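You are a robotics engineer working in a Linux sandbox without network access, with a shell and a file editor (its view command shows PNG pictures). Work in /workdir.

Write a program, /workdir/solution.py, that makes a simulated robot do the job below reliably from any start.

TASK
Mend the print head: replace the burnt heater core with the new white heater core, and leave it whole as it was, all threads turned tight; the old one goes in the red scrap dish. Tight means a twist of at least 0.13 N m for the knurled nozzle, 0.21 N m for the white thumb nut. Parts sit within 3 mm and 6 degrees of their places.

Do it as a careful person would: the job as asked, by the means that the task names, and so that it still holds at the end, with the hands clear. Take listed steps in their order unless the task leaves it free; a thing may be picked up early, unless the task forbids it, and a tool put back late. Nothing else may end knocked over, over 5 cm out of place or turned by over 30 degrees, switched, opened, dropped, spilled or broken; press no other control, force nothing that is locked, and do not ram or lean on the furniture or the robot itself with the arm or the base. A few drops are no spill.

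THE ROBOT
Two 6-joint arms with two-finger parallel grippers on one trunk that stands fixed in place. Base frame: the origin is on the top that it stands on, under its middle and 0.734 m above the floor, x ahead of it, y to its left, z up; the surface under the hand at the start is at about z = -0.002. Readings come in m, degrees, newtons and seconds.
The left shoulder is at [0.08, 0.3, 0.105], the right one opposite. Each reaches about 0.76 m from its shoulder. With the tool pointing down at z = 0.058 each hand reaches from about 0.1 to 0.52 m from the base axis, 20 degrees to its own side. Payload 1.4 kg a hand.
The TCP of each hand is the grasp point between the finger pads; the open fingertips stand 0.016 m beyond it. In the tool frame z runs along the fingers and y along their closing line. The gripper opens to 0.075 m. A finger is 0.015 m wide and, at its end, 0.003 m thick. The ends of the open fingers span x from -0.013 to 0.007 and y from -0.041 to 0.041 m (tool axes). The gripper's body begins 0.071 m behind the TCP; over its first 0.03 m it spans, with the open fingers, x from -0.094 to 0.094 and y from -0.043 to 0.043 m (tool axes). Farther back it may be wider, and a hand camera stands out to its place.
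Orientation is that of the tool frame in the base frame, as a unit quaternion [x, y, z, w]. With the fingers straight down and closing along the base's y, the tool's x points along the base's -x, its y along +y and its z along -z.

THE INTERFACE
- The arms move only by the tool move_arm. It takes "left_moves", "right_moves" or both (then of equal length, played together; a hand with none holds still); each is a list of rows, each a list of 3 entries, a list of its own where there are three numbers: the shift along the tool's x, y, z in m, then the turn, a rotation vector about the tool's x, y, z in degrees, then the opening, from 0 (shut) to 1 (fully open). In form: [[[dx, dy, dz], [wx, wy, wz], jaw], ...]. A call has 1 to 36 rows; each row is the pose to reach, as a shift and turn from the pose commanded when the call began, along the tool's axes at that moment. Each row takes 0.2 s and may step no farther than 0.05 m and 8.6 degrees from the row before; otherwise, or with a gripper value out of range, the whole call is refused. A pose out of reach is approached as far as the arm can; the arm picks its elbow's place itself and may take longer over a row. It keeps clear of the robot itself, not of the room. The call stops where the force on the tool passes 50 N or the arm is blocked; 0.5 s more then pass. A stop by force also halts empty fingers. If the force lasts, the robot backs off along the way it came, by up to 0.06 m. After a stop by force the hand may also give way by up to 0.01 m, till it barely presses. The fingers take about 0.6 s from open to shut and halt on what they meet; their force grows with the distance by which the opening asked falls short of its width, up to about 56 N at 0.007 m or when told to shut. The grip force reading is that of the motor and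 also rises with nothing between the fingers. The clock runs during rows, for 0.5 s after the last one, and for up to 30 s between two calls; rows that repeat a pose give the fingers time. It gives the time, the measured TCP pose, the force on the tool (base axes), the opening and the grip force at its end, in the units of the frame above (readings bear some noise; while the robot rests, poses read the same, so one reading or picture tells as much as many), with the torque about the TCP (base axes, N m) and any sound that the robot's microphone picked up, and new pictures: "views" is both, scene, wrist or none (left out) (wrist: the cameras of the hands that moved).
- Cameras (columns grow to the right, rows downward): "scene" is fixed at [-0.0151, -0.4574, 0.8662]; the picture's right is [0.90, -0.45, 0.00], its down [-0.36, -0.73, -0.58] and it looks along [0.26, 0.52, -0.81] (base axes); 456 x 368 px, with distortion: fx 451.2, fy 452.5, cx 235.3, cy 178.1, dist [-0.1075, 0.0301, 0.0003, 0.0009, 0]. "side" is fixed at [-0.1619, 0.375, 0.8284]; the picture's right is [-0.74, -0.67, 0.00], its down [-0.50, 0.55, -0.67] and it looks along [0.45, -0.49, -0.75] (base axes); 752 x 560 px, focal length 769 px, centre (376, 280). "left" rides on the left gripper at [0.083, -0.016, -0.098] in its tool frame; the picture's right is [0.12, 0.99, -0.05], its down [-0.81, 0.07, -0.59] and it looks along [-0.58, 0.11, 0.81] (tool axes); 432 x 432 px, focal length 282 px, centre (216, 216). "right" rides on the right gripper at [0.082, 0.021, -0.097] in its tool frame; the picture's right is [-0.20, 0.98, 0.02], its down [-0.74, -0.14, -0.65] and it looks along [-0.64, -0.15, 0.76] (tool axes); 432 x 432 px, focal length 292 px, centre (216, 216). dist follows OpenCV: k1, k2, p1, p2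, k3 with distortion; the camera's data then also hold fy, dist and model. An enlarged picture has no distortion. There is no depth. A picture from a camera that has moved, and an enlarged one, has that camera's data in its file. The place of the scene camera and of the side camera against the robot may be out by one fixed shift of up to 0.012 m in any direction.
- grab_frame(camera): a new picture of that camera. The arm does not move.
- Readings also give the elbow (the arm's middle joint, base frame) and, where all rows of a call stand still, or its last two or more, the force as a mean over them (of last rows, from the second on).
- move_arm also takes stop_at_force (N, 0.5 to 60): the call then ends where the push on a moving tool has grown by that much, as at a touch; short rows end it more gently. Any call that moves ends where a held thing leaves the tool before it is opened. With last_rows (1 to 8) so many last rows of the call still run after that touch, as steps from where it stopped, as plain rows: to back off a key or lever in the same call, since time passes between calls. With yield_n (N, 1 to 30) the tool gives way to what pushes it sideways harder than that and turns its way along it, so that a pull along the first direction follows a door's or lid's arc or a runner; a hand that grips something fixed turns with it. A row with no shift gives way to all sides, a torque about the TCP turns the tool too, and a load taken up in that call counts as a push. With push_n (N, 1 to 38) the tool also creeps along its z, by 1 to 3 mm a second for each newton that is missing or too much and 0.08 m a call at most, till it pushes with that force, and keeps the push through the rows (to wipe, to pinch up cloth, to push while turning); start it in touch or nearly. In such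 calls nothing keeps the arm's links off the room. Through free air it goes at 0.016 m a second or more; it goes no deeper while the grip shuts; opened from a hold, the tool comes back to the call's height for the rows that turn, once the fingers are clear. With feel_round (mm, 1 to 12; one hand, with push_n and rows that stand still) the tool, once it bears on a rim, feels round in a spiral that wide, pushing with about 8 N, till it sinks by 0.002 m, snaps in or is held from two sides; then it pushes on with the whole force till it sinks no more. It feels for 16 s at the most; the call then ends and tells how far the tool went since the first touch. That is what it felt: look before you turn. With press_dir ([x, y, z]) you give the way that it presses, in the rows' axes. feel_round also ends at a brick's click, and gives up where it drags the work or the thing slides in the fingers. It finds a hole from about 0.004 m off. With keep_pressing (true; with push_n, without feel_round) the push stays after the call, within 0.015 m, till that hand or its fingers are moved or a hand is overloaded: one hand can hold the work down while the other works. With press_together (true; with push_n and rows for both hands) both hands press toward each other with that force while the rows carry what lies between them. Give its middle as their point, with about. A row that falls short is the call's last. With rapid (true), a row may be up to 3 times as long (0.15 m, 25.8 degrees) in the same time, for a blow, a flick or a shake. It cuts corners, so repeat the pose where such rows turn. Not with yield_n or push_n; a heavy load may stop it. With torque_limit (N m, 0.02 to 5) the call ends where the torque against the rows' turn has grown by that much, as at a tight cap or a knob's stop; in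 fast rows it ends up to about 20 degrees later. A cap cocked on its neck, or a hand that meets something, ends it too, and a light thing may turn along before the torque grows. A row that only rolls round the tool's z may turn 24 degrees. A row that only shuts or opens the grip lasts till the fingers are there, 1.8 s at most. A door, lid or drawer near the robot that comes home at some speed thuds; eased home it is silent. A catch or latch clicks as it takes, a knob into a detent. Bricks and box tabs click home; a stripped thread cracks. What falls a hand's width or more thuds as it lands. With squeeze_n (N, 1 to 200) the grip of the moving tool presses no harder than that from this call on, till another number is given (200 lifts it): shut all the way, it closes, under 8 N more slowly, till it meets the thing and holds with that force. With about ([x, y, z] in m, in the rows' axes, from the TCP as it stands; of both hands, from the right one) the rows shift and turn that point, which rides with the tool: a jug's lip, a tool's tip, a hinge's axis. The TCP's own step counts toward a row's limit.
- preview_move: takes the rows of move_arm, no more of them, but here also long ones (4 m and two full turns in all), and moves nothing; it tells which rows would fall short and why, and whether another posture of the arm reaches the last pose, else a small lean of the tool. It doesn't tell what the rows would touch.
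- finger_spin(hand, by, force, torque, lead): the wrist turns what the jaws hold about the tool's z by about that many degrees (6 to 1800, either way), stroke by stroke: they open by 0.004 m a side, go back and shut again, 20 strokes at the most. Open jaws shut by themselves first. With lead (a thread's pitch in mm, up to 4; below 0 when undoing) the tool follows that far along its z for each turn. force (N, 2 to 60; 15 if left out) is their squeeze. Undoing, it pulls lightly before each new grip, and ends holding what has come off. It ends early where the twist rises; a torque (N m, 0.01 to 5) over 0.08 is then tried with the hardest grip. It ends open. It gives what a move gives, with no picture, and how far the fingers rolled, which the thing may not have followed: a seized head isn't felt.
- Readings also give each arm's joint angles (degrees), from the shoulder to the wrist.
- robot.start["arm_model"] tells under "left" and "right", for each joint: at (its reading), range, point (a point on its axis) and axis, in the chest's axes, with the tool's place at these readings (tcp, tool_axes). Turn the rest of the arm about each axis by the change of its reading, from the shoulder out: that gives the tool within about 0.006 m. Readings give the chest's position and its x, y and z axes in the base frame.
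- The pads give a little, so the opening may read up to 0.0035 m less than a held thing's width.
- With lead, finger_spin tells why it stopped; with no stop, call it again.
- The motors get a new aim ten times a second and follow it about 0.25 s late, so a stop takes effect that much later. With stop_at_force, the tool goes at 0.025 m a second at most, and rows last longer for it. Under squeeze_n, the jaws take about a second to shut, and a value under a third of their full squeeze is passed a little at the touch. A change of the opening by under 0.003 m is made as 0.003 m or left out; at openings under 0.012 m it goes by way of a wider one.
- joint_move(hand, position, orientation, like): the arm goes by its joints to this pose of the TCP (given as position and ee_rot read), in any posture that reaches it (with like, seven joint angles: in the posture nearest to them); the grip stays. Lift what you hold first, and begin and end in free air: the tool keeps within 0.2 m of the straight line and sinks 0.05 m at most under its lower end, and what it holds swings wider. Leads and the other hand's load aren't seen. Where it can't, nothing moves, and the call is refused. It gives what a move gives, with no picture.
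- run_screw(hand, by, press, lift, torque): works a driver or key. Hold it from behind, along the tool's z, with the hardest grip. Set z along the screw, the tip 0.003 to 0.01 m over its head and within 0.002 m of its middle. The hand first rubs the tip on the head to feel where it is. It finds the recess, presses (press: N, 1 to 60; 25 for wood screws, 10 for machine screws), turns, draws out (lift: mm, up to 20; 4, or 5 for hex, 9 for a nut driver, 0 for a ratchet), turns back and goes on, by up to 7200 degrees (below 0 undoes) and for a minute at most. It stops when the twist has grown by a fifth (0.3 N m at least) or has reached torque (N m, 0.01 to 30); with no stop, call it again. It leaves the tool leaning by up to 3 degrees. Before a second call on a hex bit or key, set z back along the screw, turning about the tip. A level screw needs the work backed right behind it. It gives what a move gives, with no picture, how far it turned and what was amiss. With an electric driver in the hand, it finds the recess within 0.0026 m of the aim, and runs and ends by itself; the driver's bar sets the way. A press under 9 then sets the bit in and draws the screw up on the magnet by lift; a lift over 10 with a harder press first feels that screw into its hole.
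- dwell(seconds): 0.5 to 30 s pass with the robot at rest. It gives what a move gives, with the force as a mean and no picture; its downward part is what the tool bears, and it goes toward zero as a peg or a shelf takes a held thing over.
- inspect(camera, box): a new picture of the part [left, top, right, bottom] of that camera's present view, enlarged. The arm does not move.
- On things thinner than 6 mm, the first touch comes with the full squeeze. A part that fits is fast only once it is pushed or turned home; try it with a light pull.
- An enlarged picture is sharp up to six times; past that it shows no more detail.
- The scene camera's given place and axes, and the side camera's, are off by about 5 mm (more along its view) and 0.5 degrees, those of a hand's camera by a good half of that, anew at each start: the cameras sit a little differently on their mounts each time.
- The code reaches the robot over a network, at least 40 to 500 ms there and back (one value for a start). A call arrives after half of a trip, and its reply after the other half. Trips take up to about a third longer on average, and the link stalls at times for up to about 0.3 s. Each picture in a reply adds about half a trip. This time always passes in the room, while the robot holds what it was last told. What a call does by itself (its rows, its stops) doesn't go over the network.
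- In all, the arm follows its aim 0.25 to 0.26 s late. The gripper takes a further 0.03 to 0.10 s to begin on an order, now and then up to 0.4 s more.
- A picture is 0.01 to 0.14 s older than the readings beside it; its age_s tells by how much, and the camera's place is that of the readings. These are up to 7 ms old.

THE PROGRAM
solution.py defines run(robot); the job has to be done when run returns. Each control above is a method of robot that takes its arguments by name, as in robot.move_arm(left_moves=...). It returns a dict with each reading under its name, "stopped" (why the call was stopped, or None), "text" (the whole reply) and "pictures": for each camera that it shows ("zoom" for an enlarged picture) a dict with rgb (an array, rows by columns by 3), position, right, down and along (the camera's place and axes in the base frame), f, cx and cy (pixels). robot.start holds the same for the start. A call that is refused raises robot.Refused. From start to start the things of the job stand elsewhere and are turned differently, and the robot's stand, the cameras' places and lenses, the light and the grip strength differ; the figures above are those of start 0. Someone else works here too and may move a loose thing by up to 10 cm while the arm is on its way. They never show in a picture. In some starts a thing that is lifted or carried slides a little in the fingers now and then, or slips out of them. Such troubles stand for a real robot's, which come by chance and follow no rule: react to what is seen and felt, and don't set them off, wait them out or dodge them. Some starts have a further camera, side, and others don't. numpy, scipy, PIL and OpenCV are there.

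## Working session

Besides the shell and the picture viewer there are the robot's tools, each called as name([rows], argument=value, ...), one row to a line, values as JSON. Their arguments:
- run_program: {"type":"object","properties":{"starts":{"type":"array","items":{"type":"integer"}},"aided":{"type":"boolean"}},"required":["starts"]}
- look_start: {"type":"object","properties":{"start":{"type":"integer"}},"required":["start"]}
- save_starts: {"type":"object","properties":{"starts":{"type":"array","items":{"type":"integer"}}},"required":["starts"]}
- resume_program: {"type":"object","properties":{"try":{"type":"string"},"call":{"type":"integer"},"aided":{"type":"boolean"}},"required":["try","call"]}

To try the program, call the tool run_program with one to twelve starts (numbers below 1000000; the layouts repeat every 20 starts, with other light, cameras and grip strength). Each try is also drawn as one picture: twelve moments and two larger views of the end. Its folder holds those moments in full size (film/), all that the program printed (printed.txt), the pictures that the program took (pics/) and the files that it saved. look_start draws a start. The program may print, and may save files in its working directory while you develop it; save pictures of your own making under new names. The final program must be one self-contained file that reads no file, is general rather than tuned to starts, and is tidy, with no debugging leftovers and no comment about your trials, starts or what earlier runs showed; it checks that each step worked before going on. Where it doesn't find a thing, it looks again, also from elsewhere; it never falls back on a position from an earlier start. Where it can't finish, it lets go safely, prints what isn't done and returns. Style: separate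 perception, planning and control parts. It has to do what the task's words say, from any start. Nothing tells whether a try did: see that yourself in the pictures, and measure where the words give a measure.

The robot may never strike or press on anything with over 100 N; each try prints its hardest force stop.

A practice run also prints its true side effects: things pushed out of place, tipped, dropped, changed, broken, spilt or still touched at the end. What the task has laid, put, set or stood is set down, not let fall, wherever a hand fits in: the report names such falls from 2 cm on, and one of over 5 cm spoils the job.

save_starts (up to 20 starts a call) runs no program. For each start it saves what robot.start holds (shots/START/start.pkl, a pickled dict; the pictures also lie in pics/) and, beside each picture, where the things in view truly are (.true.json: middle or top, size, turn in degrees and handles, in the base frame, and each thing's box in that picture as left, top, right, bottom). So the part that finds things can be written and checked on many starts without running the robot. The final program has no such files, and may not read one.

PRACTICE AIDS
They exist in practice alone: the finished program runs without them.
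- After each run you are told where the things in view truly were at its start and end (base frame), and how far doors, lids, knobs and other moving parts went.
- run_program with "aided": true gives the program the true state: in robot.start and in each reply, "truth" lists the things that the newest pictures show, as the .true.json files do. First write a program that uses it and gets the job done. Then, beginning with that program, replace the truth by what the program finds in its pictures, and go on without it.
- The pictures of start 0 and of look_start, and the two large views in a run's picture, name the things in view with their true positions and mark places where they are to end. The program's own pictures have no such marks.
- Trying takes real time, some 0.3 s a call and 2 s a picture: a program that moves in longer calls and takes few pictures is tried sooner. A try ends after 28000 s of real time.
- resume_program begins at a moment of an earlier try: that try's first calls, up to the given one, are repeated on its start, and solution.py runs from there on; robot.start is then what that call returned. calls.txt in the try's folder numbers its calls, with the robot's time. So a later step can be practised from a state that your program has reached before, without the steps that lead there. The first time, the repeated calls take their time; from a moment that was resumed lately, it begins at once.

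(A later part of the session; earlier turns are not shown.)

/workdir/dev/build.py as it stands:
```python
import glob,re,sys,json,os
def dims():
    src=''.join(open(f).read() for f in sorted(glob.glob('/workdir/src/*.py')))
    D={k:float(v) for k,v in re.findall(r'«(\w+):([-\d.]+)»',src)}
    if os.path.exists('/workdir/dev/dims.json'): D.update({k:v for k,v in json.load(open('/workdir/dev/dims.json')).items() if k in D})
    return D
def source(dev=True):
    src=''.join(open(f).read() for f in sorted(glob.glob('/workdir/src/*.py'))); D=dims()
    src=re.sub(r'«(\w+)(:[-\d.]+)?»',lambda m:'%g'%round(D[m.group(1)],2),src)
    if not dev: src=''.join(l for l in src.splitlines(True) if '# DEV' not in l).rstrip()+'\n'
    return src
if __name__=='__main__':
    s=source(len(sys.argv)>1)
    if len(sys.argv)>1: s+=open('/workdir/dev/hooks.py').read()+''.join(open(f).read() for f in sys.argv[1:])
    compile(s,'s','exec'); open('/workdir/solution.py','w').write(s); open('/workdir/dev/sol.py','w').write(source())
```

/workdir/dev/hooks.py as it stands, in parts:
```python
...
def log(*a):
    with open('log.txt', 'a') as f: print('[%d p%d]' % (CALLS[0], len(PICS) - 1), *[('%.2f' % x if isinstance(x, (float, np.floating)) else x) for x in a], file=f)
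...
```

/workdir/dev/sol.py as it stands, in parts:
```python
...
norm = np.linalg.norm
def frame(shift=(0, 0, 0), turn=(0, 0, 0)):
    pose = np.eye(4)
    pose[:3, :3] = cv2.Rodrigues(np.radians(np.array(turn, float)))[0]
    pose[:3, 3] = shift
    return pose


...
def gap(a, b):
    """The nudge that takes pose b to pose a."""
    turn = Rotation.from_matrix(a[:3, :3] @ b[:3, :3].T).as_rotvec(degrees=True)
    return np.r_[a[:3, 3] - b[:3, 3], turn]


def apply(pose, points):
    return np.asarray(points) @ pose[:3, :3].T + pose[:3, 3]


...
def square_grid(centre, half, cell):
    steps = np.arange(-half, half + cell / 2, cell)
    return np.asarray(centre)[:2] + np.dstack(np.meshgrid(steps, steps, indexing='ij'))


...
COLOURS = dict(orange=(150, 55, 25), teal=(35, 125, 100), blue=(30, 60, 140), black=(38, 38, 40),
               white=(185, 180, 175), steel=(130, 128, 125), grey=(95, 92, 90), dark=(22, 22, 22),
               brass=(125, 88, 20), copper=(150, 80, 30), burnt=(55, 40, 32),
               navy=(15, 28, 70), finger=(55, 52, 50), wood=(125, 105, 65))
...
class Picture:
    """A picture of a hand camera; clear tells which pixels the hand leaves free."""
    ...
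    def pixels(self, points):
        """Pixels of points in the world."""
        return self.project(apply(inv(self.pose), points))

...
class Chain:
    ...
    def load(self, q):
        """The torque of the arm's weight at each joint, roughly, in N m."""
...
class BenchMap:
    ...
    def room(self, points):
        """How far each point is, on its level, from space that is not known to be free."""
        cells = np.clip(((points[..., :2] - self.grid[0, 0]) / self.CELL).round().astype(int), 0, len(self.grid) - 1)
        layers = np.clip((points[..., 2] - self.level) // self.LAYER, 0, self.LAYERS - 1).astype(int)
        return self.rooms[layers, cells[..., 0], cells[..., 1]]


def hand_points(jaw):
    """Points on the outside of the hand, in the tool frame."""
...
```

View /workdir/runs/028_start110/film.png

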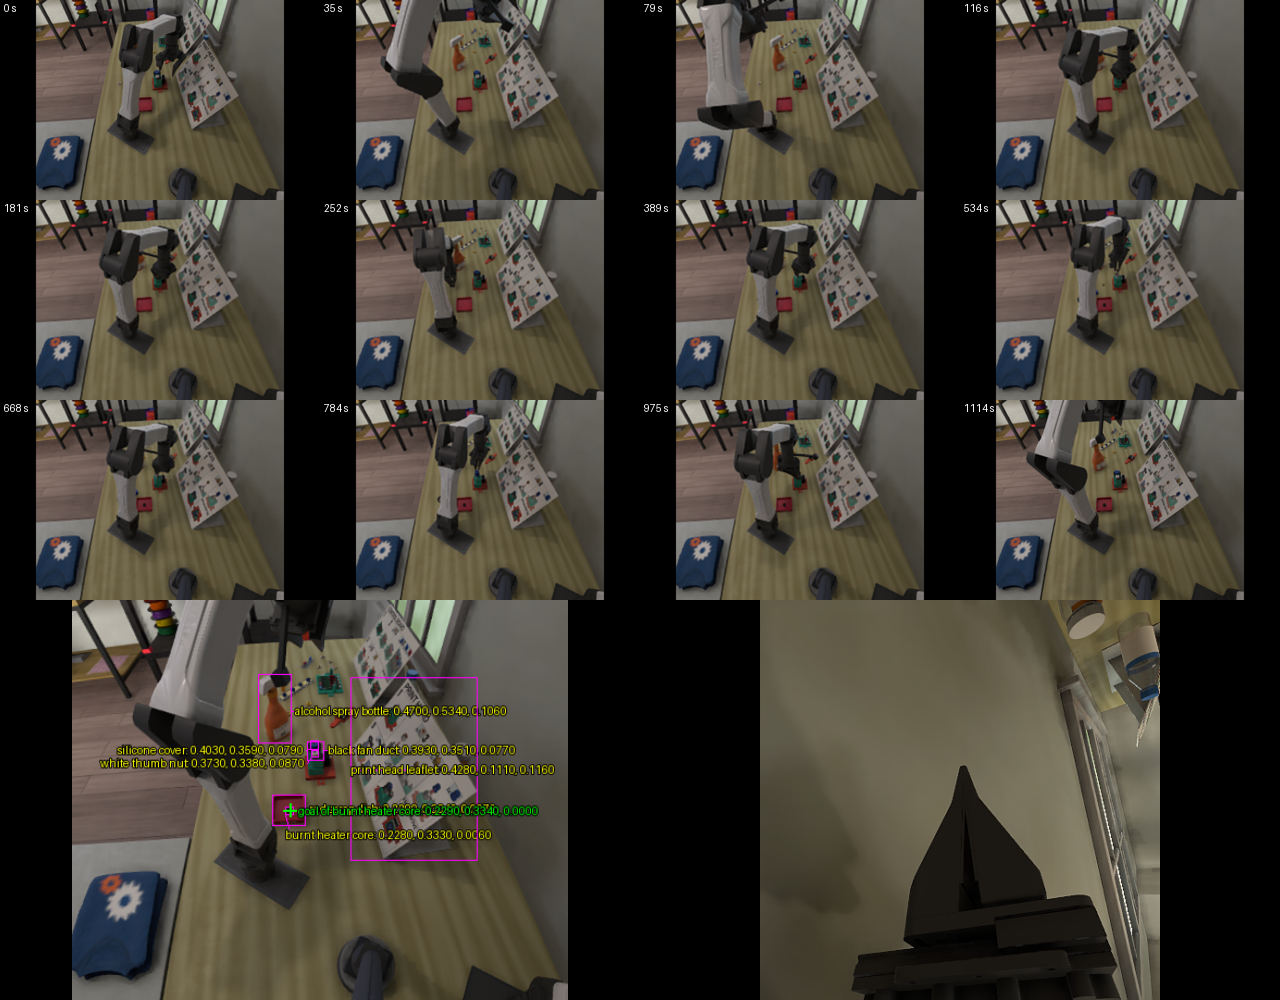

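```bash
cd /workdir && cat dev/replay.py | head -30; cat > dev/t16.py <<'E'
# closest approach of hand points to a vertical axis: RUN x y top
import sys,pickle,numpy as np
sys.path.insert(0,'/workdir'); import solution as S
np.set_printoptions(precision=0,suppress=True,linewidth=200)
M=pickle.load(open('/workdir/runs/%s/moves.pkl'%sys.argv[1],'rb')); c=np.array(sys.argv[2:4],float); top=float(sys.argv[4])
o=[]
for m in M:
    H=S.hand_points(m['o']); P=S.apply(m['pose'],H); d=np.hypot(np.linalg.norm(P[:,:2]-c,axis=1),np.maximum(P[:,2]-top,0)); i=d.argmin()
    o.append((d[i],m['call'],H[i],P[i],m['pose'][:3,3],m['F']))
for r in sorted(sorted(o,key=lambda r:r[0])[:14],key=lambda r:r[1]): print('%.0f'%r[0],*r[1:])
E
python3 dev/t16.py 028_start110 470 533 212; grep "CHECKPOINT\|best cost\|stroke" runs/028_start110/log.txt | cut -c1-120
```

```text
# replays Eye methods on logged pictures
from bundle2 import *
np.set_printoptions(precision=2,suppress=True,linewidth=200)
class FakeArm:
    def __init__(s,p): s.opening=p.opening; s.tool=p.state['guess']@inv(p.state['mount']); s.side=p.state['side']
    def pose(s): return s.tool
    def correct(s,t): s.tool=t
def eye_for(p):
    e=Eye.__new__(Eye); s=p.state; e.arm=FakeArm(p); e.mount=s['mount']; e.wood=s['wood']; e.world=w=World()
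    for k in ('head','width','height','held','hold','dish'): setattr(w,k,s[k])
    w.seated=dict(s['seated']); w.loose=dict(s['loose']); p.pose=s['guess'].copy(); p.colours={**COLOURS,'wood':p.wood}; p.fits={}
    e.bench=square_grid((60,300 if s['side']=='left' else -300),640,2.5).astype(np.float32)
    e.shoot=lambda *a,**k:p; return e
def talk(): sol.log=lambda *a:print(*[('%.2f'%x if isinstance(x,(float,np.floating)) else x) for x in a])
59 229 [-94.  45. -56.] [420. 503. 183.] [351. 424. 127.] [2. 0. 0.]
59 231 [-94.  45. -56.] [420. 503.  87.] [352. 424.  30.] [-1. -0. -1.]
58 232 [-94.  45. -56.] [420. 503.  80.] [352. 424.  23.] [ 0.  0. -0.]
59 233 [-94.  45. -56.] [420. 503.  76.] [352. 424.  20.] [ 0. -1. -0.]
59 234 [-94.  45. -56.] [419. 503.  73.] [351. 425.  17.] [-0. -0.  1.]
59 235 [-94.  45. -56.] [419. 503.  73.] [351. 424.  17.] [-0. -1.  1.]
59 236 [-94.  45. -56.] [420. 503.  74.] [352. 424.  17.] [-2. -1. -0.]
59 237 [ -94.   45. -125.] [419. 503. 164.] [351. 424.  39.] [-0. -1. -1.]
58 300 [-94.  45. -56.] [420. 504. 128.] [352. 426.  72.] [0. 0. 1.]
58 302 [ -94.   45. -125.] [420. 502. 168.] [352. 424.  43.] [-0. -1. -1.]
58 304 [-94.  45. -56.] [420. 503.  73.] [352. 425.  17.] [1. 0. 0.]
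57 305 [ -94.   45. -125.] [421. 503. 142.] [352. 425.  17.] [-1.  0.  0.]
57 307 [-94.  45. -56.] [421. 503.  73.] [352. 425.  17.] [-0. -0.  0.]
58 308 [ -94.   45. -125.] [420. 503. 163.] [350. 424.  39.] [ 0.  0. -1.]
[0 p-1] CHECKPOINT 0 call 0 t []
[22 p5] CHECKPOINT 1 call 22 t 31.20
[39 p13] CHECKPOINT 2 call 39 t 67.30
[59 p21] CHECKPOINT 3 call 59 t 98.20
[59 p21] stroke nut [(105, 0)] 105 0
[122 p32] best cost 0.00 lean 0.29 q [-34.81  20.31 106.    55.47  91.01   3.41]
[132 p33] CHECKPOINT 4 call 132 t 258.50
[132 p33] best cost 5.94 lean 0.00 q [-9.61 28.29 77.63 75.52 91.08  3.48]
[148 p37] best cost 7.14 lean 0.51 q [-50.44   4.92 125.73  51.34  91.     3.27]
[158 p38] CHECKPOINT 5 call 158 t 301.60
[158 p38] best cost 3.43 lean 0.00 q [-9.61 28.29 77.45 75.7  91.08  3.48]
[174 p42] best cost 5.14 lean 2.45 q [-30.06  12.18 116.45  55.34  91.28   3.55]
[184 p43] CHECKPOINT 6 call 184 t 340.30
[184 p43] stroke nozzle [(105, 0)] 105 0
[228 p51] best cost 5.45 lean 0.20 q [-23.47  23.97 101.2   56.41  90.9    3.37]
[237 p52] CHECKPOINT 7 call 237 t 457.00
[237 p52] best cost 1.85 lean 0.00 q [-7.99 28.   78.71 74.73 91.1  -9.9 ]
[252 p56] best cost 2.25 lean 0.45 q [-19.73  -8.12 137.03  52.94  90.83  39.75]
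[267 p59] CHECKPOINT 8 call 267 t 501.50
[267 p59] best cost 1.85 lean 0.00 q [-7.99 28.   78.71 74.73 91.1  -9.9 ]
[267 p59] best cost 15.08 lean 5.00 q [-46.83  23.56 100.92  52.5   88.76 -24.32]
[276 p63] best cost 11.26 lean 4.19 q [-9.65 23.68 84.21 69.27 91.06  3.76]
[299 p70] CHECKPOINT 9 call 299 t 556.10
[299 p70] best cost 0.00 lean 0.00 q [-23.15  23.81 101.52  56.17  91.08   3.48]
[309 p74] best cost -104.94 lean 0.22 q [-16.85  16.38  92.54  72.51  90.78 101.21]
[396 p93] CHECKPOINT 10 call 396 t 735.60
[396 p93] best cost 0.00 lean 0.00 q [-30.12  10.33 118.62  52.54  91.08   3.48]
[406 p97] best cost 11.52 lean 0.21 q [-7.98 28.13 77.81 75.71 91.11 -9.9 ]
[439 p104] CHECKPOINT 11 call 439 t 806.40
[439 p104] best cost 2.45 lean 0.00 q [-50.55   4.41 126.44  50.64  91.08   3.48]
[470 p115] CHECKPOINT 12 call 470 t 860.10
[470 p115] best cost 0.00 lean 0.00 q [-34.76  20.02 106.44  55.03  91.08   3.48]
[484 p120] best cost -105.49 lean 0.29 q [-14.39   9.42  99.99  72.21  91.07 101.18]
```

```bash
cd /workdir && sed -n 1,25p dev/bundle2.py | cut -c1-220; grep "\] cal " runs/028_start110/log.txt | tail -1
```

```text
import sys,re,glob,json,pickle,numpy as np,cv2
sys.path.insert(0,'/workdir/dev')
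import build,sol
from sol import *
sol.log=lambda *a:None
from mont import montage,gam
SRC=compile(re.sub(r'«(\w+)(:[-\d.]+)?»',lambda m:"D['%s']"%m.group(1),open('/workdir/src/21_shapes.py').read()),'s','exec')
def models(D):
    g=dict(vars(sol),D=D); exec(SRC,g)
    B=dict(g['SHAPES'])
    for n in g['SEATS']: B['seated '+n]=[Solid(s.colour,s.points+g['SEATS'][n],s.weight) for s in g['SHAPES'][n]]
    return B
def load(run):
    L=[]
    for d in pickle.load(open('/workdir/runs/'+run+'/log.pkl','rb')):
        p=Picture.__new__(Picture); p.__dict__.update(d); L.append(p)
        for k in ('woody','clear'):
            if k in d: setattr(p,k,np.unpackbits(d[k])[:p.rgb[...,0].size].reshape(p.rgb.shape[:2])>0)
    return L
def bundle(blocks,G,SIG,D,DSIG,reaches):
    """blocks: dict(pic,poses(G)->dict,names,use)"""
    D0=dict(D); dn=list(DSIG); off={}; n=len(dn)
    for k in SIG: off[k]=n; n+=len(G[k])
    for reach in reaches:
        B=models(D); V={k:np.vstack([S.points for S in B[k]]) for k in B}; dV={k:[] for k in B}
[39 p13] cal [ 0.04 -0.23 -1.17 -0.93 -1.07 -3.48] [ 0.   -0.02  0.17  0.41  0.96  0.  ] 91.27 91.82 [407.73 358.59  -0.14]
```

```bash
cd /workdir && cat > dev/ck.py <<'E'
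# load a checkpoint offline
from replay import *
class Up(pickle.Unpickler):
    def persistent_load(s,i): return None if i=='robot' else getattr(sol,i)
def ck(run,n):
    job=Up(open('/workdir/runs/%s/ck_%s.pkl'%(run,n),'rb')).load()[0]; return job
def draw_map(plan,centre,half,layers,marks=()):
    ims=[]
    g=square_grid(centre,half,1.5)
    for z in layers:
        r=plan.map.room(np.dstack([g,np.full(g.shape[:2],z+plan.map.level)]))
        im=np.dstack([np.where(r>0,np.clip(120+3*r,0,255),40)]*3).astype(np.uint8)[::-1,::-1].copy()
        for (x,y,rad) in marks: cv2.circle(im,(int((centre[1]+half-y)/1.5),int((centre[0]+half-x)/1.5)),int(rad/1.5),(0,0,255))
        cv2.putText(im,str(z),(5,15),0,.5,(0,200,0)); ims.append(im)
    return np.hstack(ims)
E
cat > dev/t17.py <<'E'
from ck import *
j=ck('028_start110',3); w=j.worker
m=draw_map(w.plan,(400,430),240,(5,75,140,200),[(474,533,35),(407,358,10),(352,424,8),(286,557,10)])
P=load('028_start110'); ims=[cv2.resize(gam(p.rgb)[...,::-1],(321,321)) for p in P[14:22]]
cv2.imwrite('/workdir/pics/a.png',np.vstack([m,np.hstack(ims[:4]),np.hstack(ims[4:])]))
E
cd dev && python3 t17.py
```

```text
(no output)
```

View /workdir/pics/a.png

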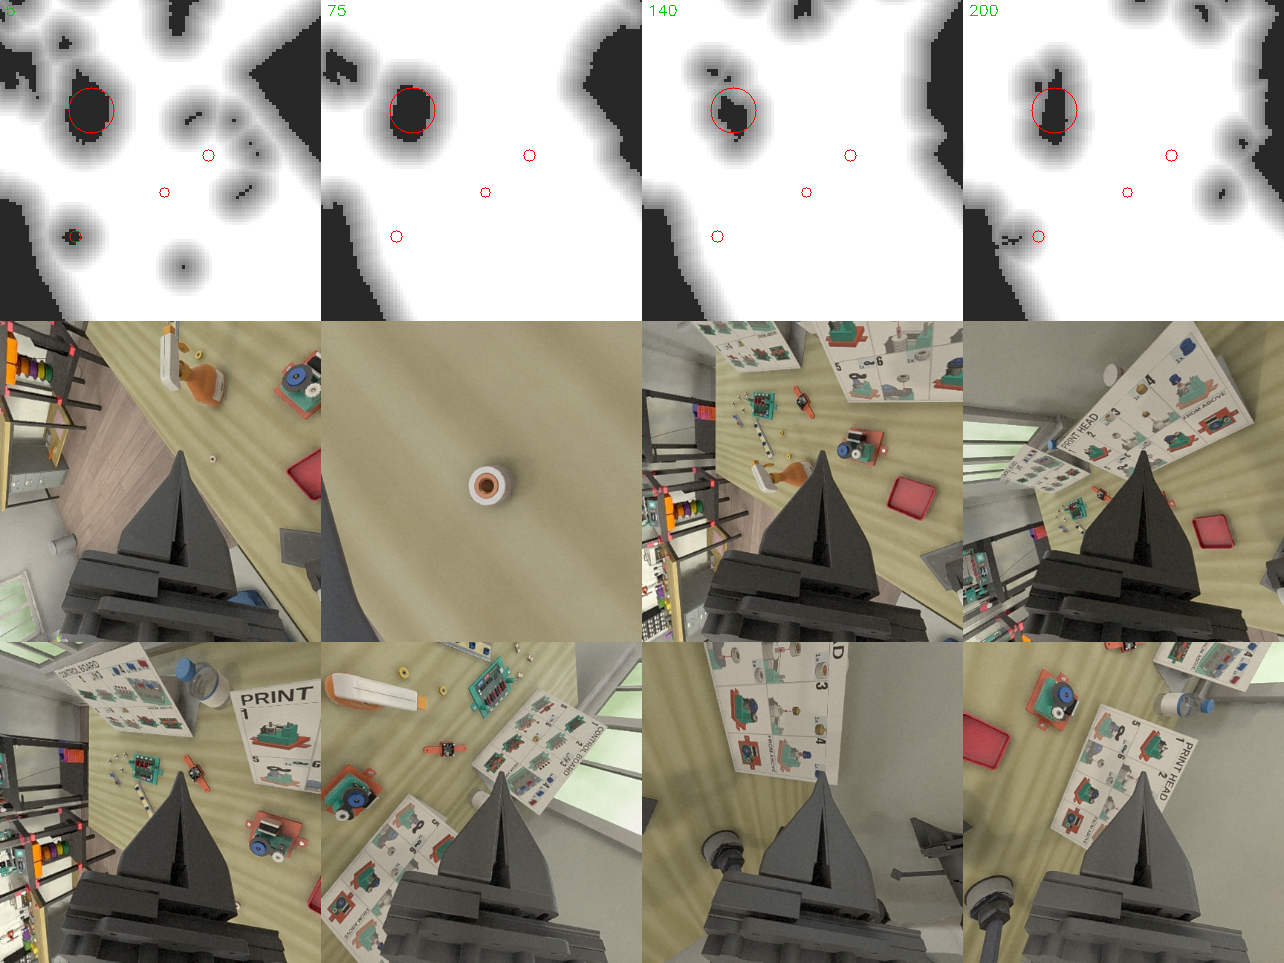

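```bash
cd /workdir && grep "route" runs/028_start110/log.txt | tr '\n' ' '; ls runs/028_start110/film; cat > dev/t18.py <<'E'
import cv2,glob,numpy as np
F=sorted(glob.glob('/workdir/runs/028_start110/film/*')); I=[cv2.imread(f) for f in F]; print([i.shape for i in I][:3])
s=I[0].shape[1]/248
C=[cv2.resize(i[int(25*s):int(80*s),int(85*s):int(120*s)],(210,330),interpolation=cv2.INTER_CUBIC) for i in I[:12]]
cv2.imwrite('/workdir/pics/a.png',np.vstack([np.hstack(C[:6]),np.hstack(C[6:])]))
E
python3 dev/t18.py
```

```text
[62 p21] route [25, 44, 61, 80] [122 p32] route [33, 56, 91, 113] [132 p33] route [22, 56, 91, 112] [148 p37] route [17, 34, 60, 81] [158 p38] route [16, 34, 60, 81] [174 p42] route [17, 32, 60, 84] [184 p43] route [24, 40, 62, 85] [228 p51] route [19, 41, 61, 81] [237 p52] route [11, 35, 57, 76] [252 p56] route [12, 35, 58, 78] [267 p59] route [42, 86, 124, 142] [276 p63] route [46, 84, 125, 142] [299 p70] route [16, 36, 57, 75] [309 p74] route [18, 42, 60, 81] [336 p83] route [25, 46, 68, 86] [396 p93] route [18, 33, 61, 85] [406 p97] route [11, 35, 61, 85] [423 p102] route [17, 36, 58, 79] [439 p104] route [17, 34, 60, 81] [448 p108] route [16, 34, 60, 81] [470 p115] route [22, 56, 91, 112] [484 p120] route [33, 57, 91, 114] [501 p125] route [32, 46, 63, 81] 00_0s.png
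01_35s.png
02_79s.png
03_116s.png
04_181s.png
05_252s.png
06_389s.png
07_534s.png
08_668s.png
09_784s.png
10_975s.png
11_1114s.png
[(400, 640, 3), (400, 640, 3), (400, 640, 3)]
```

```bash
cd /workdir && cat > dev/t18.py <<'E'
import cv2,glob,numpy as np
F=sorted(glob.glob('/workdir/runs/028_start110/film/*')); I=[cv2.imread(f) for f in F]
C=[cv2.resize(i[55:150,255:315],(200,316),interpolation=cv2.INTER_CUBIC) for i in I[:12]]
cv2.imwrite('/workdir/pics/a.png',np.clip(np.vstack([np.hstack(C[:6]),np.hstack(C[6:])])*1.6,0,255))
E
python3 dev/t18.py
```

```text
[ WARN:0@0.089] global loadsave.cpp:1063 imwrite_ Unsupported depth image for selected encoder is fallbacked to CV_8U.
```

View /workdir/pics/a.png

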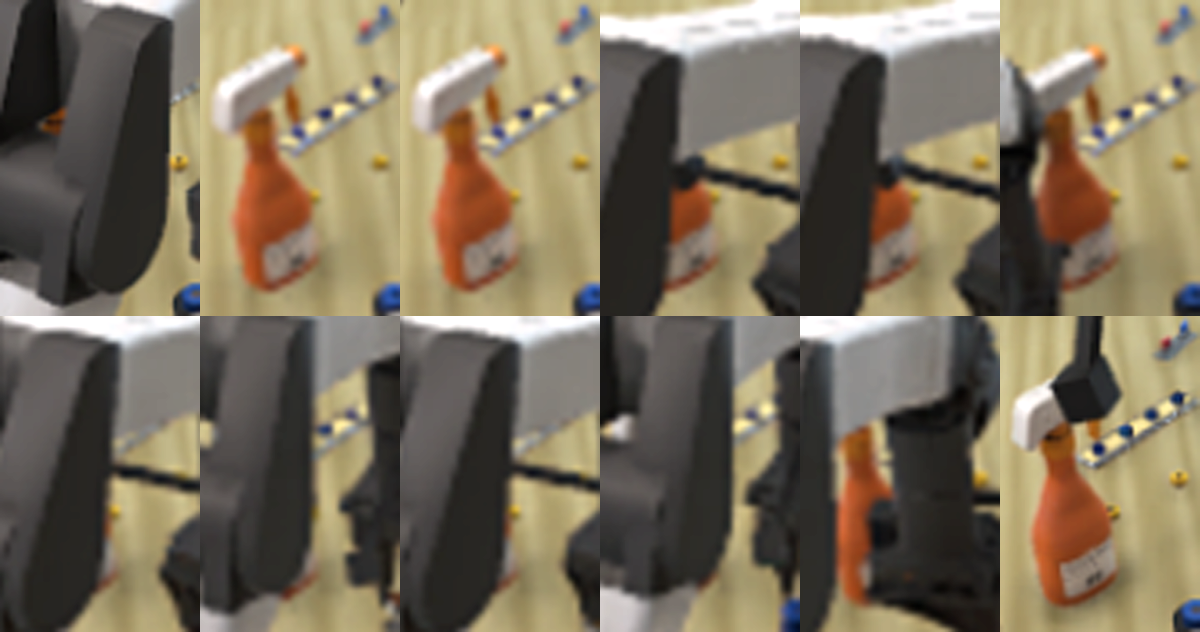

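```bash
cd /workdir && cat > dev/rg.sh <<'E'
#!/bin/bash
# dev/rg.sh RUN from to 'exclude' width
grep -v "head pan\|${4:-zzzz}" /workdir/runs/$1/log.txt | awk -F'[][ ]' -v a=$2 -v b=$3 '$2>=a && $2<=b' | cut -c1-${5:-150} | tr -s ' ' | head -${6:-45}
E
chmod +x dev/rg.sh; dev/rg.sh 028_start117 296 330 'route\|\] head\|\] fit'; echo; dev/rg.sh 028_start117 470 530 'route\|\] head\|spot\|fetch'; grep "best cost" runs/028_start117/log.txt | sed -n 2p; grep "\[562" runs/028_start111/log.txt | cut -c1-420
```

```text
[296 p77] set down old core [-0.66 1.19 -1.14 0.3 -0.19 0.2 ]
[301 p78] spot 0.71 0.86
[301 p78] STEP fit the new core
[301 p78] CHECKPOINT 8 call 301 t 655.90
[301 p78] best cost 3.49 lean 0.00 q [55.29 35.6 63.2 78.41 90.8 -3.28]
[301 p78] best cost 94.80 lean 10.00 q [ 46.17 37.24 78.31 54.19 83.85 -46.84]
[303 p79] fetch 0.76 [357.8 2.72 -2.73] level -2.10 miss [ -2.05 -1.36 -49.12 0.25 -0.02 -0.04]
[305 p80] fetch 0.72 [356.94 3.1 -3.09] level -2.10 miss [ -1.45 0.38 -26.88 -0.17 0.05 0.05]
[308 p80] TROUBLE something is in the way of the hand ['install', 'fetch', 'pick_up', 'settle']
[312 p80] best cost 102.39 lean 10.00 q [ 46.56 36.71 79.36 53.67 83.85 -46.84]
[314 p81] fetch 0.81 [362.04 3.45 -3.01] level -2.10 miss [ 5.29 -0.52 -50.56 0.09 0.17 0.03]
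[316 p82] fetch 0.77 [362.16 3.05 -3.1 ] level -2.10 miss [ 0.19 -1.22 -25.8 -0.01 -0.06 -0.3 ]
[320 p83] fetch 0.65 [359.98 4.89 -2.89] level -2.10 miss [-2.25 1.81 -0.68 -0.28 0.31 0.13]
[324 p84] fetch 0.69 [359.21 5.22 -2.89] level -2.10 miss [-3.98 0.73 -1.06 -0.3 2.08 0.07]
[330 p85] best cost 14.84 lean 10.93 q [ 57.26 22.51 81.9 61.9 88.31 -31.7 ]

[470 p125] push 18 [-0.45 0.33 -2.18 0.07 0.28 0.12] [ 0.2 0.3 16.5]
[471 p125] REPLY move_arm None ['heard: snap']
[471 p125] push 22 [-0.27 0.62 -2.98 0.17 0.33 0.12] [-0.4 0. 17.3]
[475 p126] fit cover 0.97 0.91 [ 0.03 -0.02 -1.07 0.04 0.04 -0. ] 0
[475 p126] STEP fit the duct
[475 p126] CHECKPOINT 11 call 475 t 1045.50
[475 p126] best cost 2.65 lean 0.00 q [ 16.96 10.33 119.61 47.55 90.72 63.52]
[477 p127] fit duct 0.90 0.87 [ 0.08 0.67 -0.46 -0. -0. -0.34] 0
[479 p128] fit duct 0.83 0.88 [ 0.37 0.79 1.08 -0. -0. 0.08] 0
[482 p129] fit duct 0.85 0.87 [-0.16 0.21 0.36 -0. -0. -0.08] 0
[485 p130] fit duct 0.88 0.91 [-0.11 -0.11 0.47 -0.01 -1.13 -0.53] 0
[485 p130] best cost 6.35 lean 1.30 q [ 16.54 10.2 119.18 48.46 89.45 62.97]
[492 p131] set down duct [ 1.4 0.87 -2.01 -0.02 -0.35 0.3 ]
[495 p131] best cost 2.72 lean 0.00 q [ 17.31 10.43 119.21 47.86 90.72 63.55]
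[497 p132] fit duct 0.90 0.87 [ 0.17 -0.5 -1.33 -0. -0. -1.22] 0
[499 p133] fit duct 0.83 0.89 [-0.01 0.94 0.8 -0. -0. -0.28] 0
[501 p134] fit duct 0.84 0.88 [-0.56 0.93 0.71 -0. -0. 0.07] 0
[503 p135] fit duct 0.84 0.88 [-0.06 0.47 -0.47 -0. -0. 0.13] 0
[506 p136] fit duct 0.88 0.90 [-0.23 -0.1 0.36 -0.01 -0.97 -0.8 ] 0
[506 p136] best cost 6.35 lean 1.06 q [ 16.58 10.24 119.06 48.55 89.71 62.97]
[513 p137] set down duct [ 1.21 0.21 -2.14 0.17 -0.39 0. ]
[516 p137] best cost 2.79 lean 0.00 q [ 17.31 10.19 119.56 47.75 90.72 63.51]
[518 p138] fit duct 0.87 0.86 [ 0.1 -0.13 -1.16 -0. -0. -0.51] 0
[520 p139] fit duct 0.85 0.89 [ 0.05 1.19 0.77 -0. -0. -0.01] 0
[522 p140] fit duct 0.83 0.88 [-0.3 0.58 0.61 -0. -0. -0.06] 0
[524 p141] fit duct 0.85 0.87 [-0.24 0.61 0.19 -0. -0. 0.06] 0
[529 p142] fit duct 0.87 0.91 [-0.58 -0.09 0.5 0.06 -0.93 -0.21] 0
[529 p142] best cost 6.35 lean 1.04 q [ 16.66 10.13 119.24 48.39 89.7 63.08]
[147 p43] best cost 8.10 lean 0.00 q [ 59.52  32.55  67.29  77.36  90.85 -44.05]
[562 p152] REPLY move_arm None ["right hand out of reach, approached as far as the arm can: row 1 (row 1: the arm can't take that pose from this posture; short by 0.0 m and 3.0 degrees)"]
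[562 p152] TROUBLE a move was cut short (out of reach) ['install', 'screw_down', 'let_go', 'grip', 'play', 'play']
```

```bash
cd /workdir && dev/rg.sh 028_start113 484 520 'route\|\] head\|\] fit'; grep stroke runs/028_start113/log.txt; grep -h "\] spot" runs/028_*/log.txt | awk '{printf "%s ",$5} END {print ""}'; dev/rg.sh 028_start111 552 562 'REPLY' 120
```

```text
[486 p129] line up nozzle -0.45 [-0.74 -1.38 1.96 0. 0.04 -0.07] bias [ 0.52 -0.61 -1.03 1.04 0.34 -0.1 ]
[490 p130] line up nozzle -0.07 [ 0.7 0.04 1.34 -0.15 -0.13 0.14] bias [ 0.46 -0.78 -0.77 1.12 0.29 -0.11]
[493 p130] run down 0.04 0.00 [ 0.04 -0.01 0.05] [-0.47 0.43 0.1 0.34 -0.33 0.17]
[495 p131] line up nozzle -0.09 [ 0.01 1.82 -5.55 0.38 0.65 0.33] bias [ 0.85 0.46 -1.02 1.08 0.35 0.06]
[499 p132] line up nozzle -0.15 [ 0.05 -0.35 4.02 -0.04 -0.07 -0.19] bias [ 0.25 -0.69 -0.76 1.05 0.37 -0.09]
[503 p133] line up nozzle -0.20 [ 0.43 -0.49 2.77 -0.04 0.02 0.04] bias [ 0.11 -1.02 -1.38 1.12 0.37 -0.08]
[505 p133] TROUBLE the fingers do not line up with the nozzle ['install', 'screw_down', 'line_up']
[513 p135] line up nozzle -0.25 [0.39 1.81 4.92 0.13 0.36 0.04] bias [-0.02 -1.4 -0.61 0.99 0.23 -0.07]
[515 p136] line up nozzle 0.12 [ 1.06 1.17 0.17 -0.03 0.2 0.05] bias [ 0.71 -0.03 -0.87 1.1 0.29 0. ]
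[518 p136] run down 0.08 0.00 [ 0.03 -0.11 0.1 ] [ 0.39 2.06 -0.3 0.34 0.27 0.44]
[520 p137] line up nozzle -0.04 [ 0.9 0.7 -2.43 0.17 0.46 -0.06] bias [ 0.72 0.11 -1.64 1.2 0.38 0.11]
[73 p33] stroke nut [(-15, 0), (105, 5)] 105 5
[222 p63] stroke nozzle [(-15, 0), (-15, 5), (30, 10), (60, 15), (75, 20), (75, 28), (75, 36)] 75 20
1.00 1.00 1.00 1.00 1.00 1.00 0.84 1.00 1.00 1.00 1.00 1.00 1.00 0.88 1.00 1.00 1.00 1.00 1.00 1.00 0.86 1.00 1.00 1.00 1.00 1.00 1.00 0.89 1.00 1.00 1.00 1.00 1.00 1.00 0.88 1.00 1.00 1.00 1.00 1.00 1.00 0.88 1.00 1.00 1.00 1.00 1.00 1.00 0.88 1.00 1.00 1.00 1.00 1.00 1.00 0.85 1.00 1.00 1.00 1.00 1.00 1.00 0.88 1.00 1.00 1.00 1.00 1.00 1.00 0.85 1.00 1.00 1.00 1.00 1.00 1.00 1.00 0.86 1.00 1.00 1.00 1.00 1.00 1.00 1.00 1.00 1.00 1.00 1.00 1.00 1.00 1.00 1.00 1.00 1.00 1.00 1.00 1.00 1.00 1.00 0.87 
[553 p152] head 0.91 [-0.21 0.48 0.28 -0.48 0.23 0.16 0. ]
[553 p152] fit nut 0.89 0.86 [-0.01 -0.02 -1.3 0.01 -0.01 -0. ] 0
[553 p152] line up nut -1.33 [ 0.45 0.3 1.42 0.3 0.16 -0.35] bias [ 0.33 -0.55 -0.3 0.51 0.27 -0.05]
[556 p152] tighten 97.21 0.34 [ 0.13 -0.33 0.41] [-1.2 0.64 0.35 -0.14 0.19 2.18] [-0.8 -2.2 0.6]
[557 p152] tighten 94.21 0.37 [ 0.12 -0.32 0.45] [-1.08 0.59 0.35 -0.14 0.21 2.42] [-0.5 -1.9 -0.1]
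[558 p152] tighten 91.21 0.37 [ 0.09 -0.31 0.41] [-0.85 0.45 0.36 -0.09 0.33 2.63] [-0.8 -3. 0.9]
[559 p152] tighten 88.21 0.39 [ 0.03 -0.38 0.44] [-0.43 -0.29 0.35 -0.12 0.24 2.7 ] [-0.9 -2.6 0.3]
[560 p152] tighten 85.21 0.36 [ 0.06 -0.31 0.41] [-0.5 -0.09 0.36 -0.37 0.25 2.46] [-2.4 -3.3 0.2]
[561 p152] tighten 82.21 0.43 [ 0.34 -0.05 0.48] [-0.94 0.25 0.36 -0.41 0.17 3.1 ] [-1.3 -5.2 -0.3]
[562 p152] TROUBLE a move was cut short (out of reach) ['install', 'screw_down', 'let_go', 'grip', 'play', 'play']
```

```bash
cd /workdir && cat > dev/t19.py <<'E'
from ck import *
ims=[]
for n,cam,side in ((0,'side','right'),(0,'scene','left'),(3,'side','right'),(4,'scene','left'),(5,'scene','right'),(7,'scene','left')):
    st=pickle.load(open('/workdir/shots/%d/start.pkl'%n,'rb'))
    if cam not in st['pictures']: continue
    p=Picture(st['pictures'][cam],COLOURS['wood'])
    T=frame(np.array(st[side+'_position'])*1e3,Rotation.from_quat(st[side+'_ee_rot']).as_rotvec(degrees=True))
    px=p.pixels(apply(T,hand_points(75))); c=(px.min(0)+px.max(0))/2; h=np.ptp(px,axis=0).max()*.6; s=420/(2*h)
    im=cv2.warpAffine(gam(p.rgb)[...,::-1],np.array([[s,0,-(c[0]-h)*s],[0,s,-(c[1]-h)*s]]),(420,420),flags=cv2.INTER_CUBIC)
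    for u in (px-c+h)*s: cv2.circle(im,tuple(u.astype(int)),1,(0,255,0))
    ims.append(im)
while len(ims)<6: ims.append(ims[0]*0)
cv2.imwrite('/workdir/pics/a.png',np.vstack([np.hstack(ims[:3]),np.hstack(ims[3:6])]))
E
cd dev && python3 t19.py
```

```text
(no output)
```

View /workdir/pics/a.png

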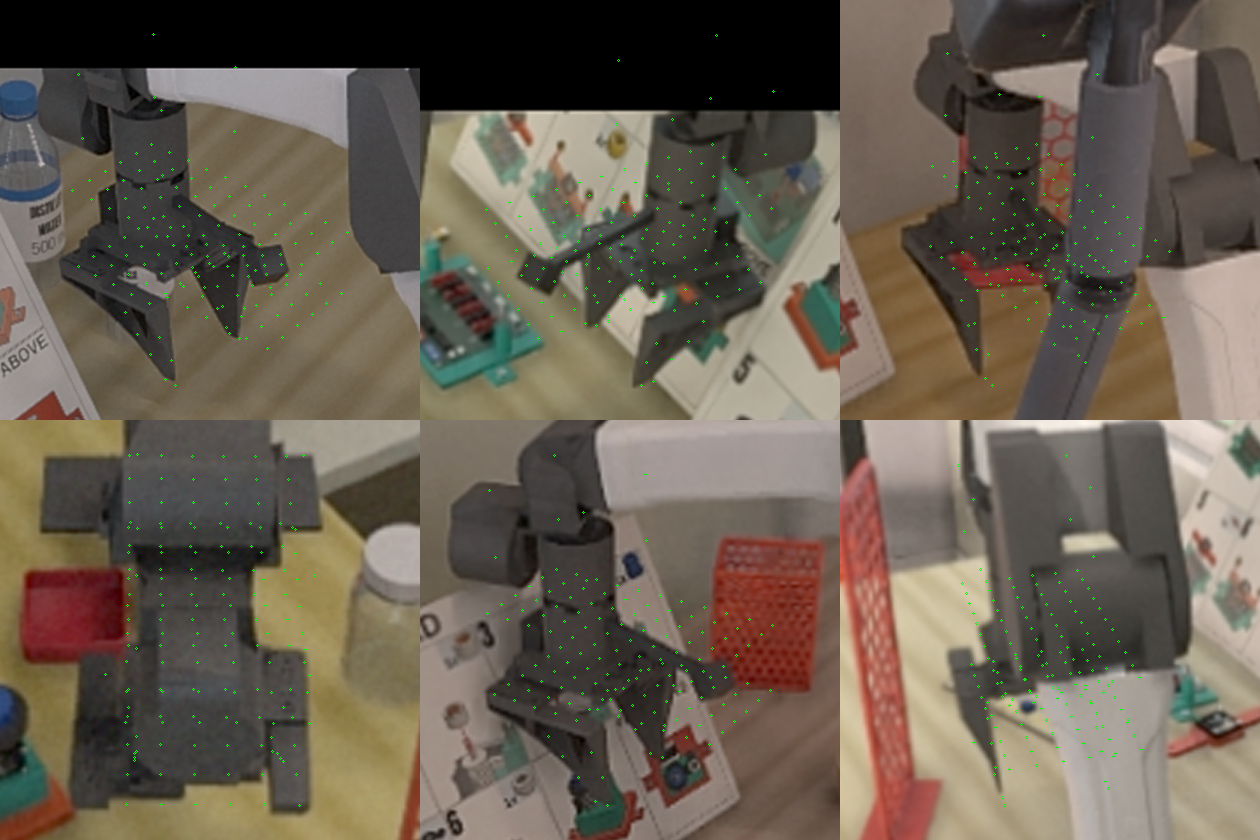

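```bash
cd /workdir && cat > dev/t20.py <<'E'
from ck import *
M=pickle.load(open('/workdir/runs/028_start113/moves.pkl','rb'))
for m in M:
    if 494<=m['call']<=505: print(m['call'],gap(m['pose'],m['goal'])[:3],m['q']-m['aim'],m['aim'][1:4],m['F'])
for r in ('101','106','114'):
    P=load('028_start'+r); print(r,[(i,p.name) for i,p in enumerate(P) if 'over_dish' in p.name or 'recover' in p.name])
E
cd dev && python3 t20.py; cat sh2.py | head -5
```

```text
494 [-0.39  0.58 -5.31] [-0.    0.77 -0.39  0.41  0.06  0.15] [42.94 51.01 79.92] [-1.6  1.5 -1.7]
496 [ 0.05  0.45 -3.27] [-0.1   0.48 -0.35  0.21 -0.21 -0.22] [43.01 50.85 79.99] [ 1.8 -0.6  0.5]
497 [-0.37 -0.72 -0.97] [ 0.04  0.43 -0.28  0.17 -0.1   0.03] [43.23 49.95 80.69] [ 7.  -4.1  2.1]
498 [0.66 0.8  3.7 ] [-0.06  0.13 -0.65  0.41  0.03 -0.11] [43.25 49.75 80.84] [-1.3  1.5 -1.1]
500 [ 0.6  -0.87  0.14] [ 0.01  0.62 -1.27  0.7  -0.03 -0.05] [43.   50.85 80.01] [ 0.5 -0.1  0.4]
501 [-0.55  1.68 -2.87] [-0.14  0.2   0.12 -0.05  0.   -0.16] [42.75 51.31 79.79] [-0.3 -0.1  0.3]
502 [ 0.56 -0.15  3.33] [-0.16  0.31 -1.04  0.65 -0.12 -0.13] [43.24 50.   80.65] [ 5.7 -3.9  1.3]
504 [-0.6  -0.51 -1.41] [-0.11  0.52 -0.86  0.64 -0.25 -0.01] [42.88 51.03 79.92] [ 2.  -1.3  0.2]
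505 [-0.02 -0.31 -0.43] [-0.06  0.25 -0.38  0.2  -0.14 -0.  ] [43.   50.6  80.21] [ 0.3 -0.2 -0.7]
101 [(64, 'share_round<over_dish<scrap'), (65, 'share_round<over_dish<scrap'), (66, 'share_round<over_dish<scrap'), (102, 'shoot_bench<recover<install'), (103, 'see_loose<search_part<recover')]
106 [(72, 'share_round<over_dish<scrap'), (73, 'share_round<over_dish<scrap'), (74, 'share_round<over_dish<scrap'), (109, 'shoot_bench<recover<install'), (110, 'see_loose<search_part<recover'), (126, 'shoot_bench<recover<install'), (127, 'see_loose<search_part<recover')]
114 [(67, 'share_round<over_dish<scrap'), (68, 'share_round<over_dish<scrap'), (69, 'share_round<over_dish<scrap'), (71, 'shoot_bench<recover<install'), (72, 'see_loose<search_part<recover')]
# sh2.py cols size RUN:i,j RUN:i ...
from bundle2 import *
ims=[]
for a in sys.argv[3:]:
    r,sel=a.split(':'); r=r if 'start' in r else r.replace('_','_start'); L=load(r)
```

```bash
cd /workdir/dev && python3 sh2.py 4 300 028_101:66,101,102 028_106:109,126,127 028_114:71 028_117:83; ./rg.sh 028_start106 466 482 '\] head'
```

```text
[466 p123] fit duct 0.83 0.84 [-0.22 -0.38 0.48 0. -0. -0.1 ] 0
[466 p123] fetch 0.83 [136.41 53.61 -3.33] level -4.50 miss [ -0.75 0.21 -22.99 0.09 0.12 -0.17]
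[469 p124] fit duct 0.81 0.83 [-0.13 -0.31 0.34 0. -0. -0.06] 0
[469 p124] fetch 0.82 [136.28 53.3 -2.98] level -4.50 miss [-0.42 -0.05 0.94 0.14 0.04 0.09]
[472 p125] fit duct 0.94 0.90 [-0.26 0.06 0.46 0. -0.89 -0.66] 1
[472 p125] route [9, 30, 60, 80]
[473 p125] REPLY move_arm stopped in row 6 (right hand): the held thing left the tool; the commanded pose is now the measured one ['stopped in row 6 (
[473 p125] TROUBLE a move was cut short (stopped in row 6 (right hand): the held thing left the tool; the commanded pose is now the measured one) ['in
[477 p125] route [6, 25, 52, 70]
[479 p126] peaks [8.71 6.75 3.12 2. ]
[479 p126] guess [130. 42.5]
[480 p127] fit duct 0.61 0.78 [-0.75 0.13 0.55 0. -0. -1.9 ] 180
[480 p127] fit duct 0.88 0.85 [ 0.23 -0.77 0.49 0. -0. 5.09] 0
[480 p127] best cost 2.30 lean 0.00 q [ 84.21 31.4 90.18 56.09 88.22 -24.85]
[480 p127] route [5, 28, 55, 73]
[482 p128] fit duct 0.89 0.84 [-0.21 -0.12 0.21 0. 0. 0.2 ] 0
[482 p128] fetch 0.86 [113.47 54.22 -3.81] level -4.50 miss [ -2.76 -0.64 -51.75 -0.29 0.01 0.42]
```

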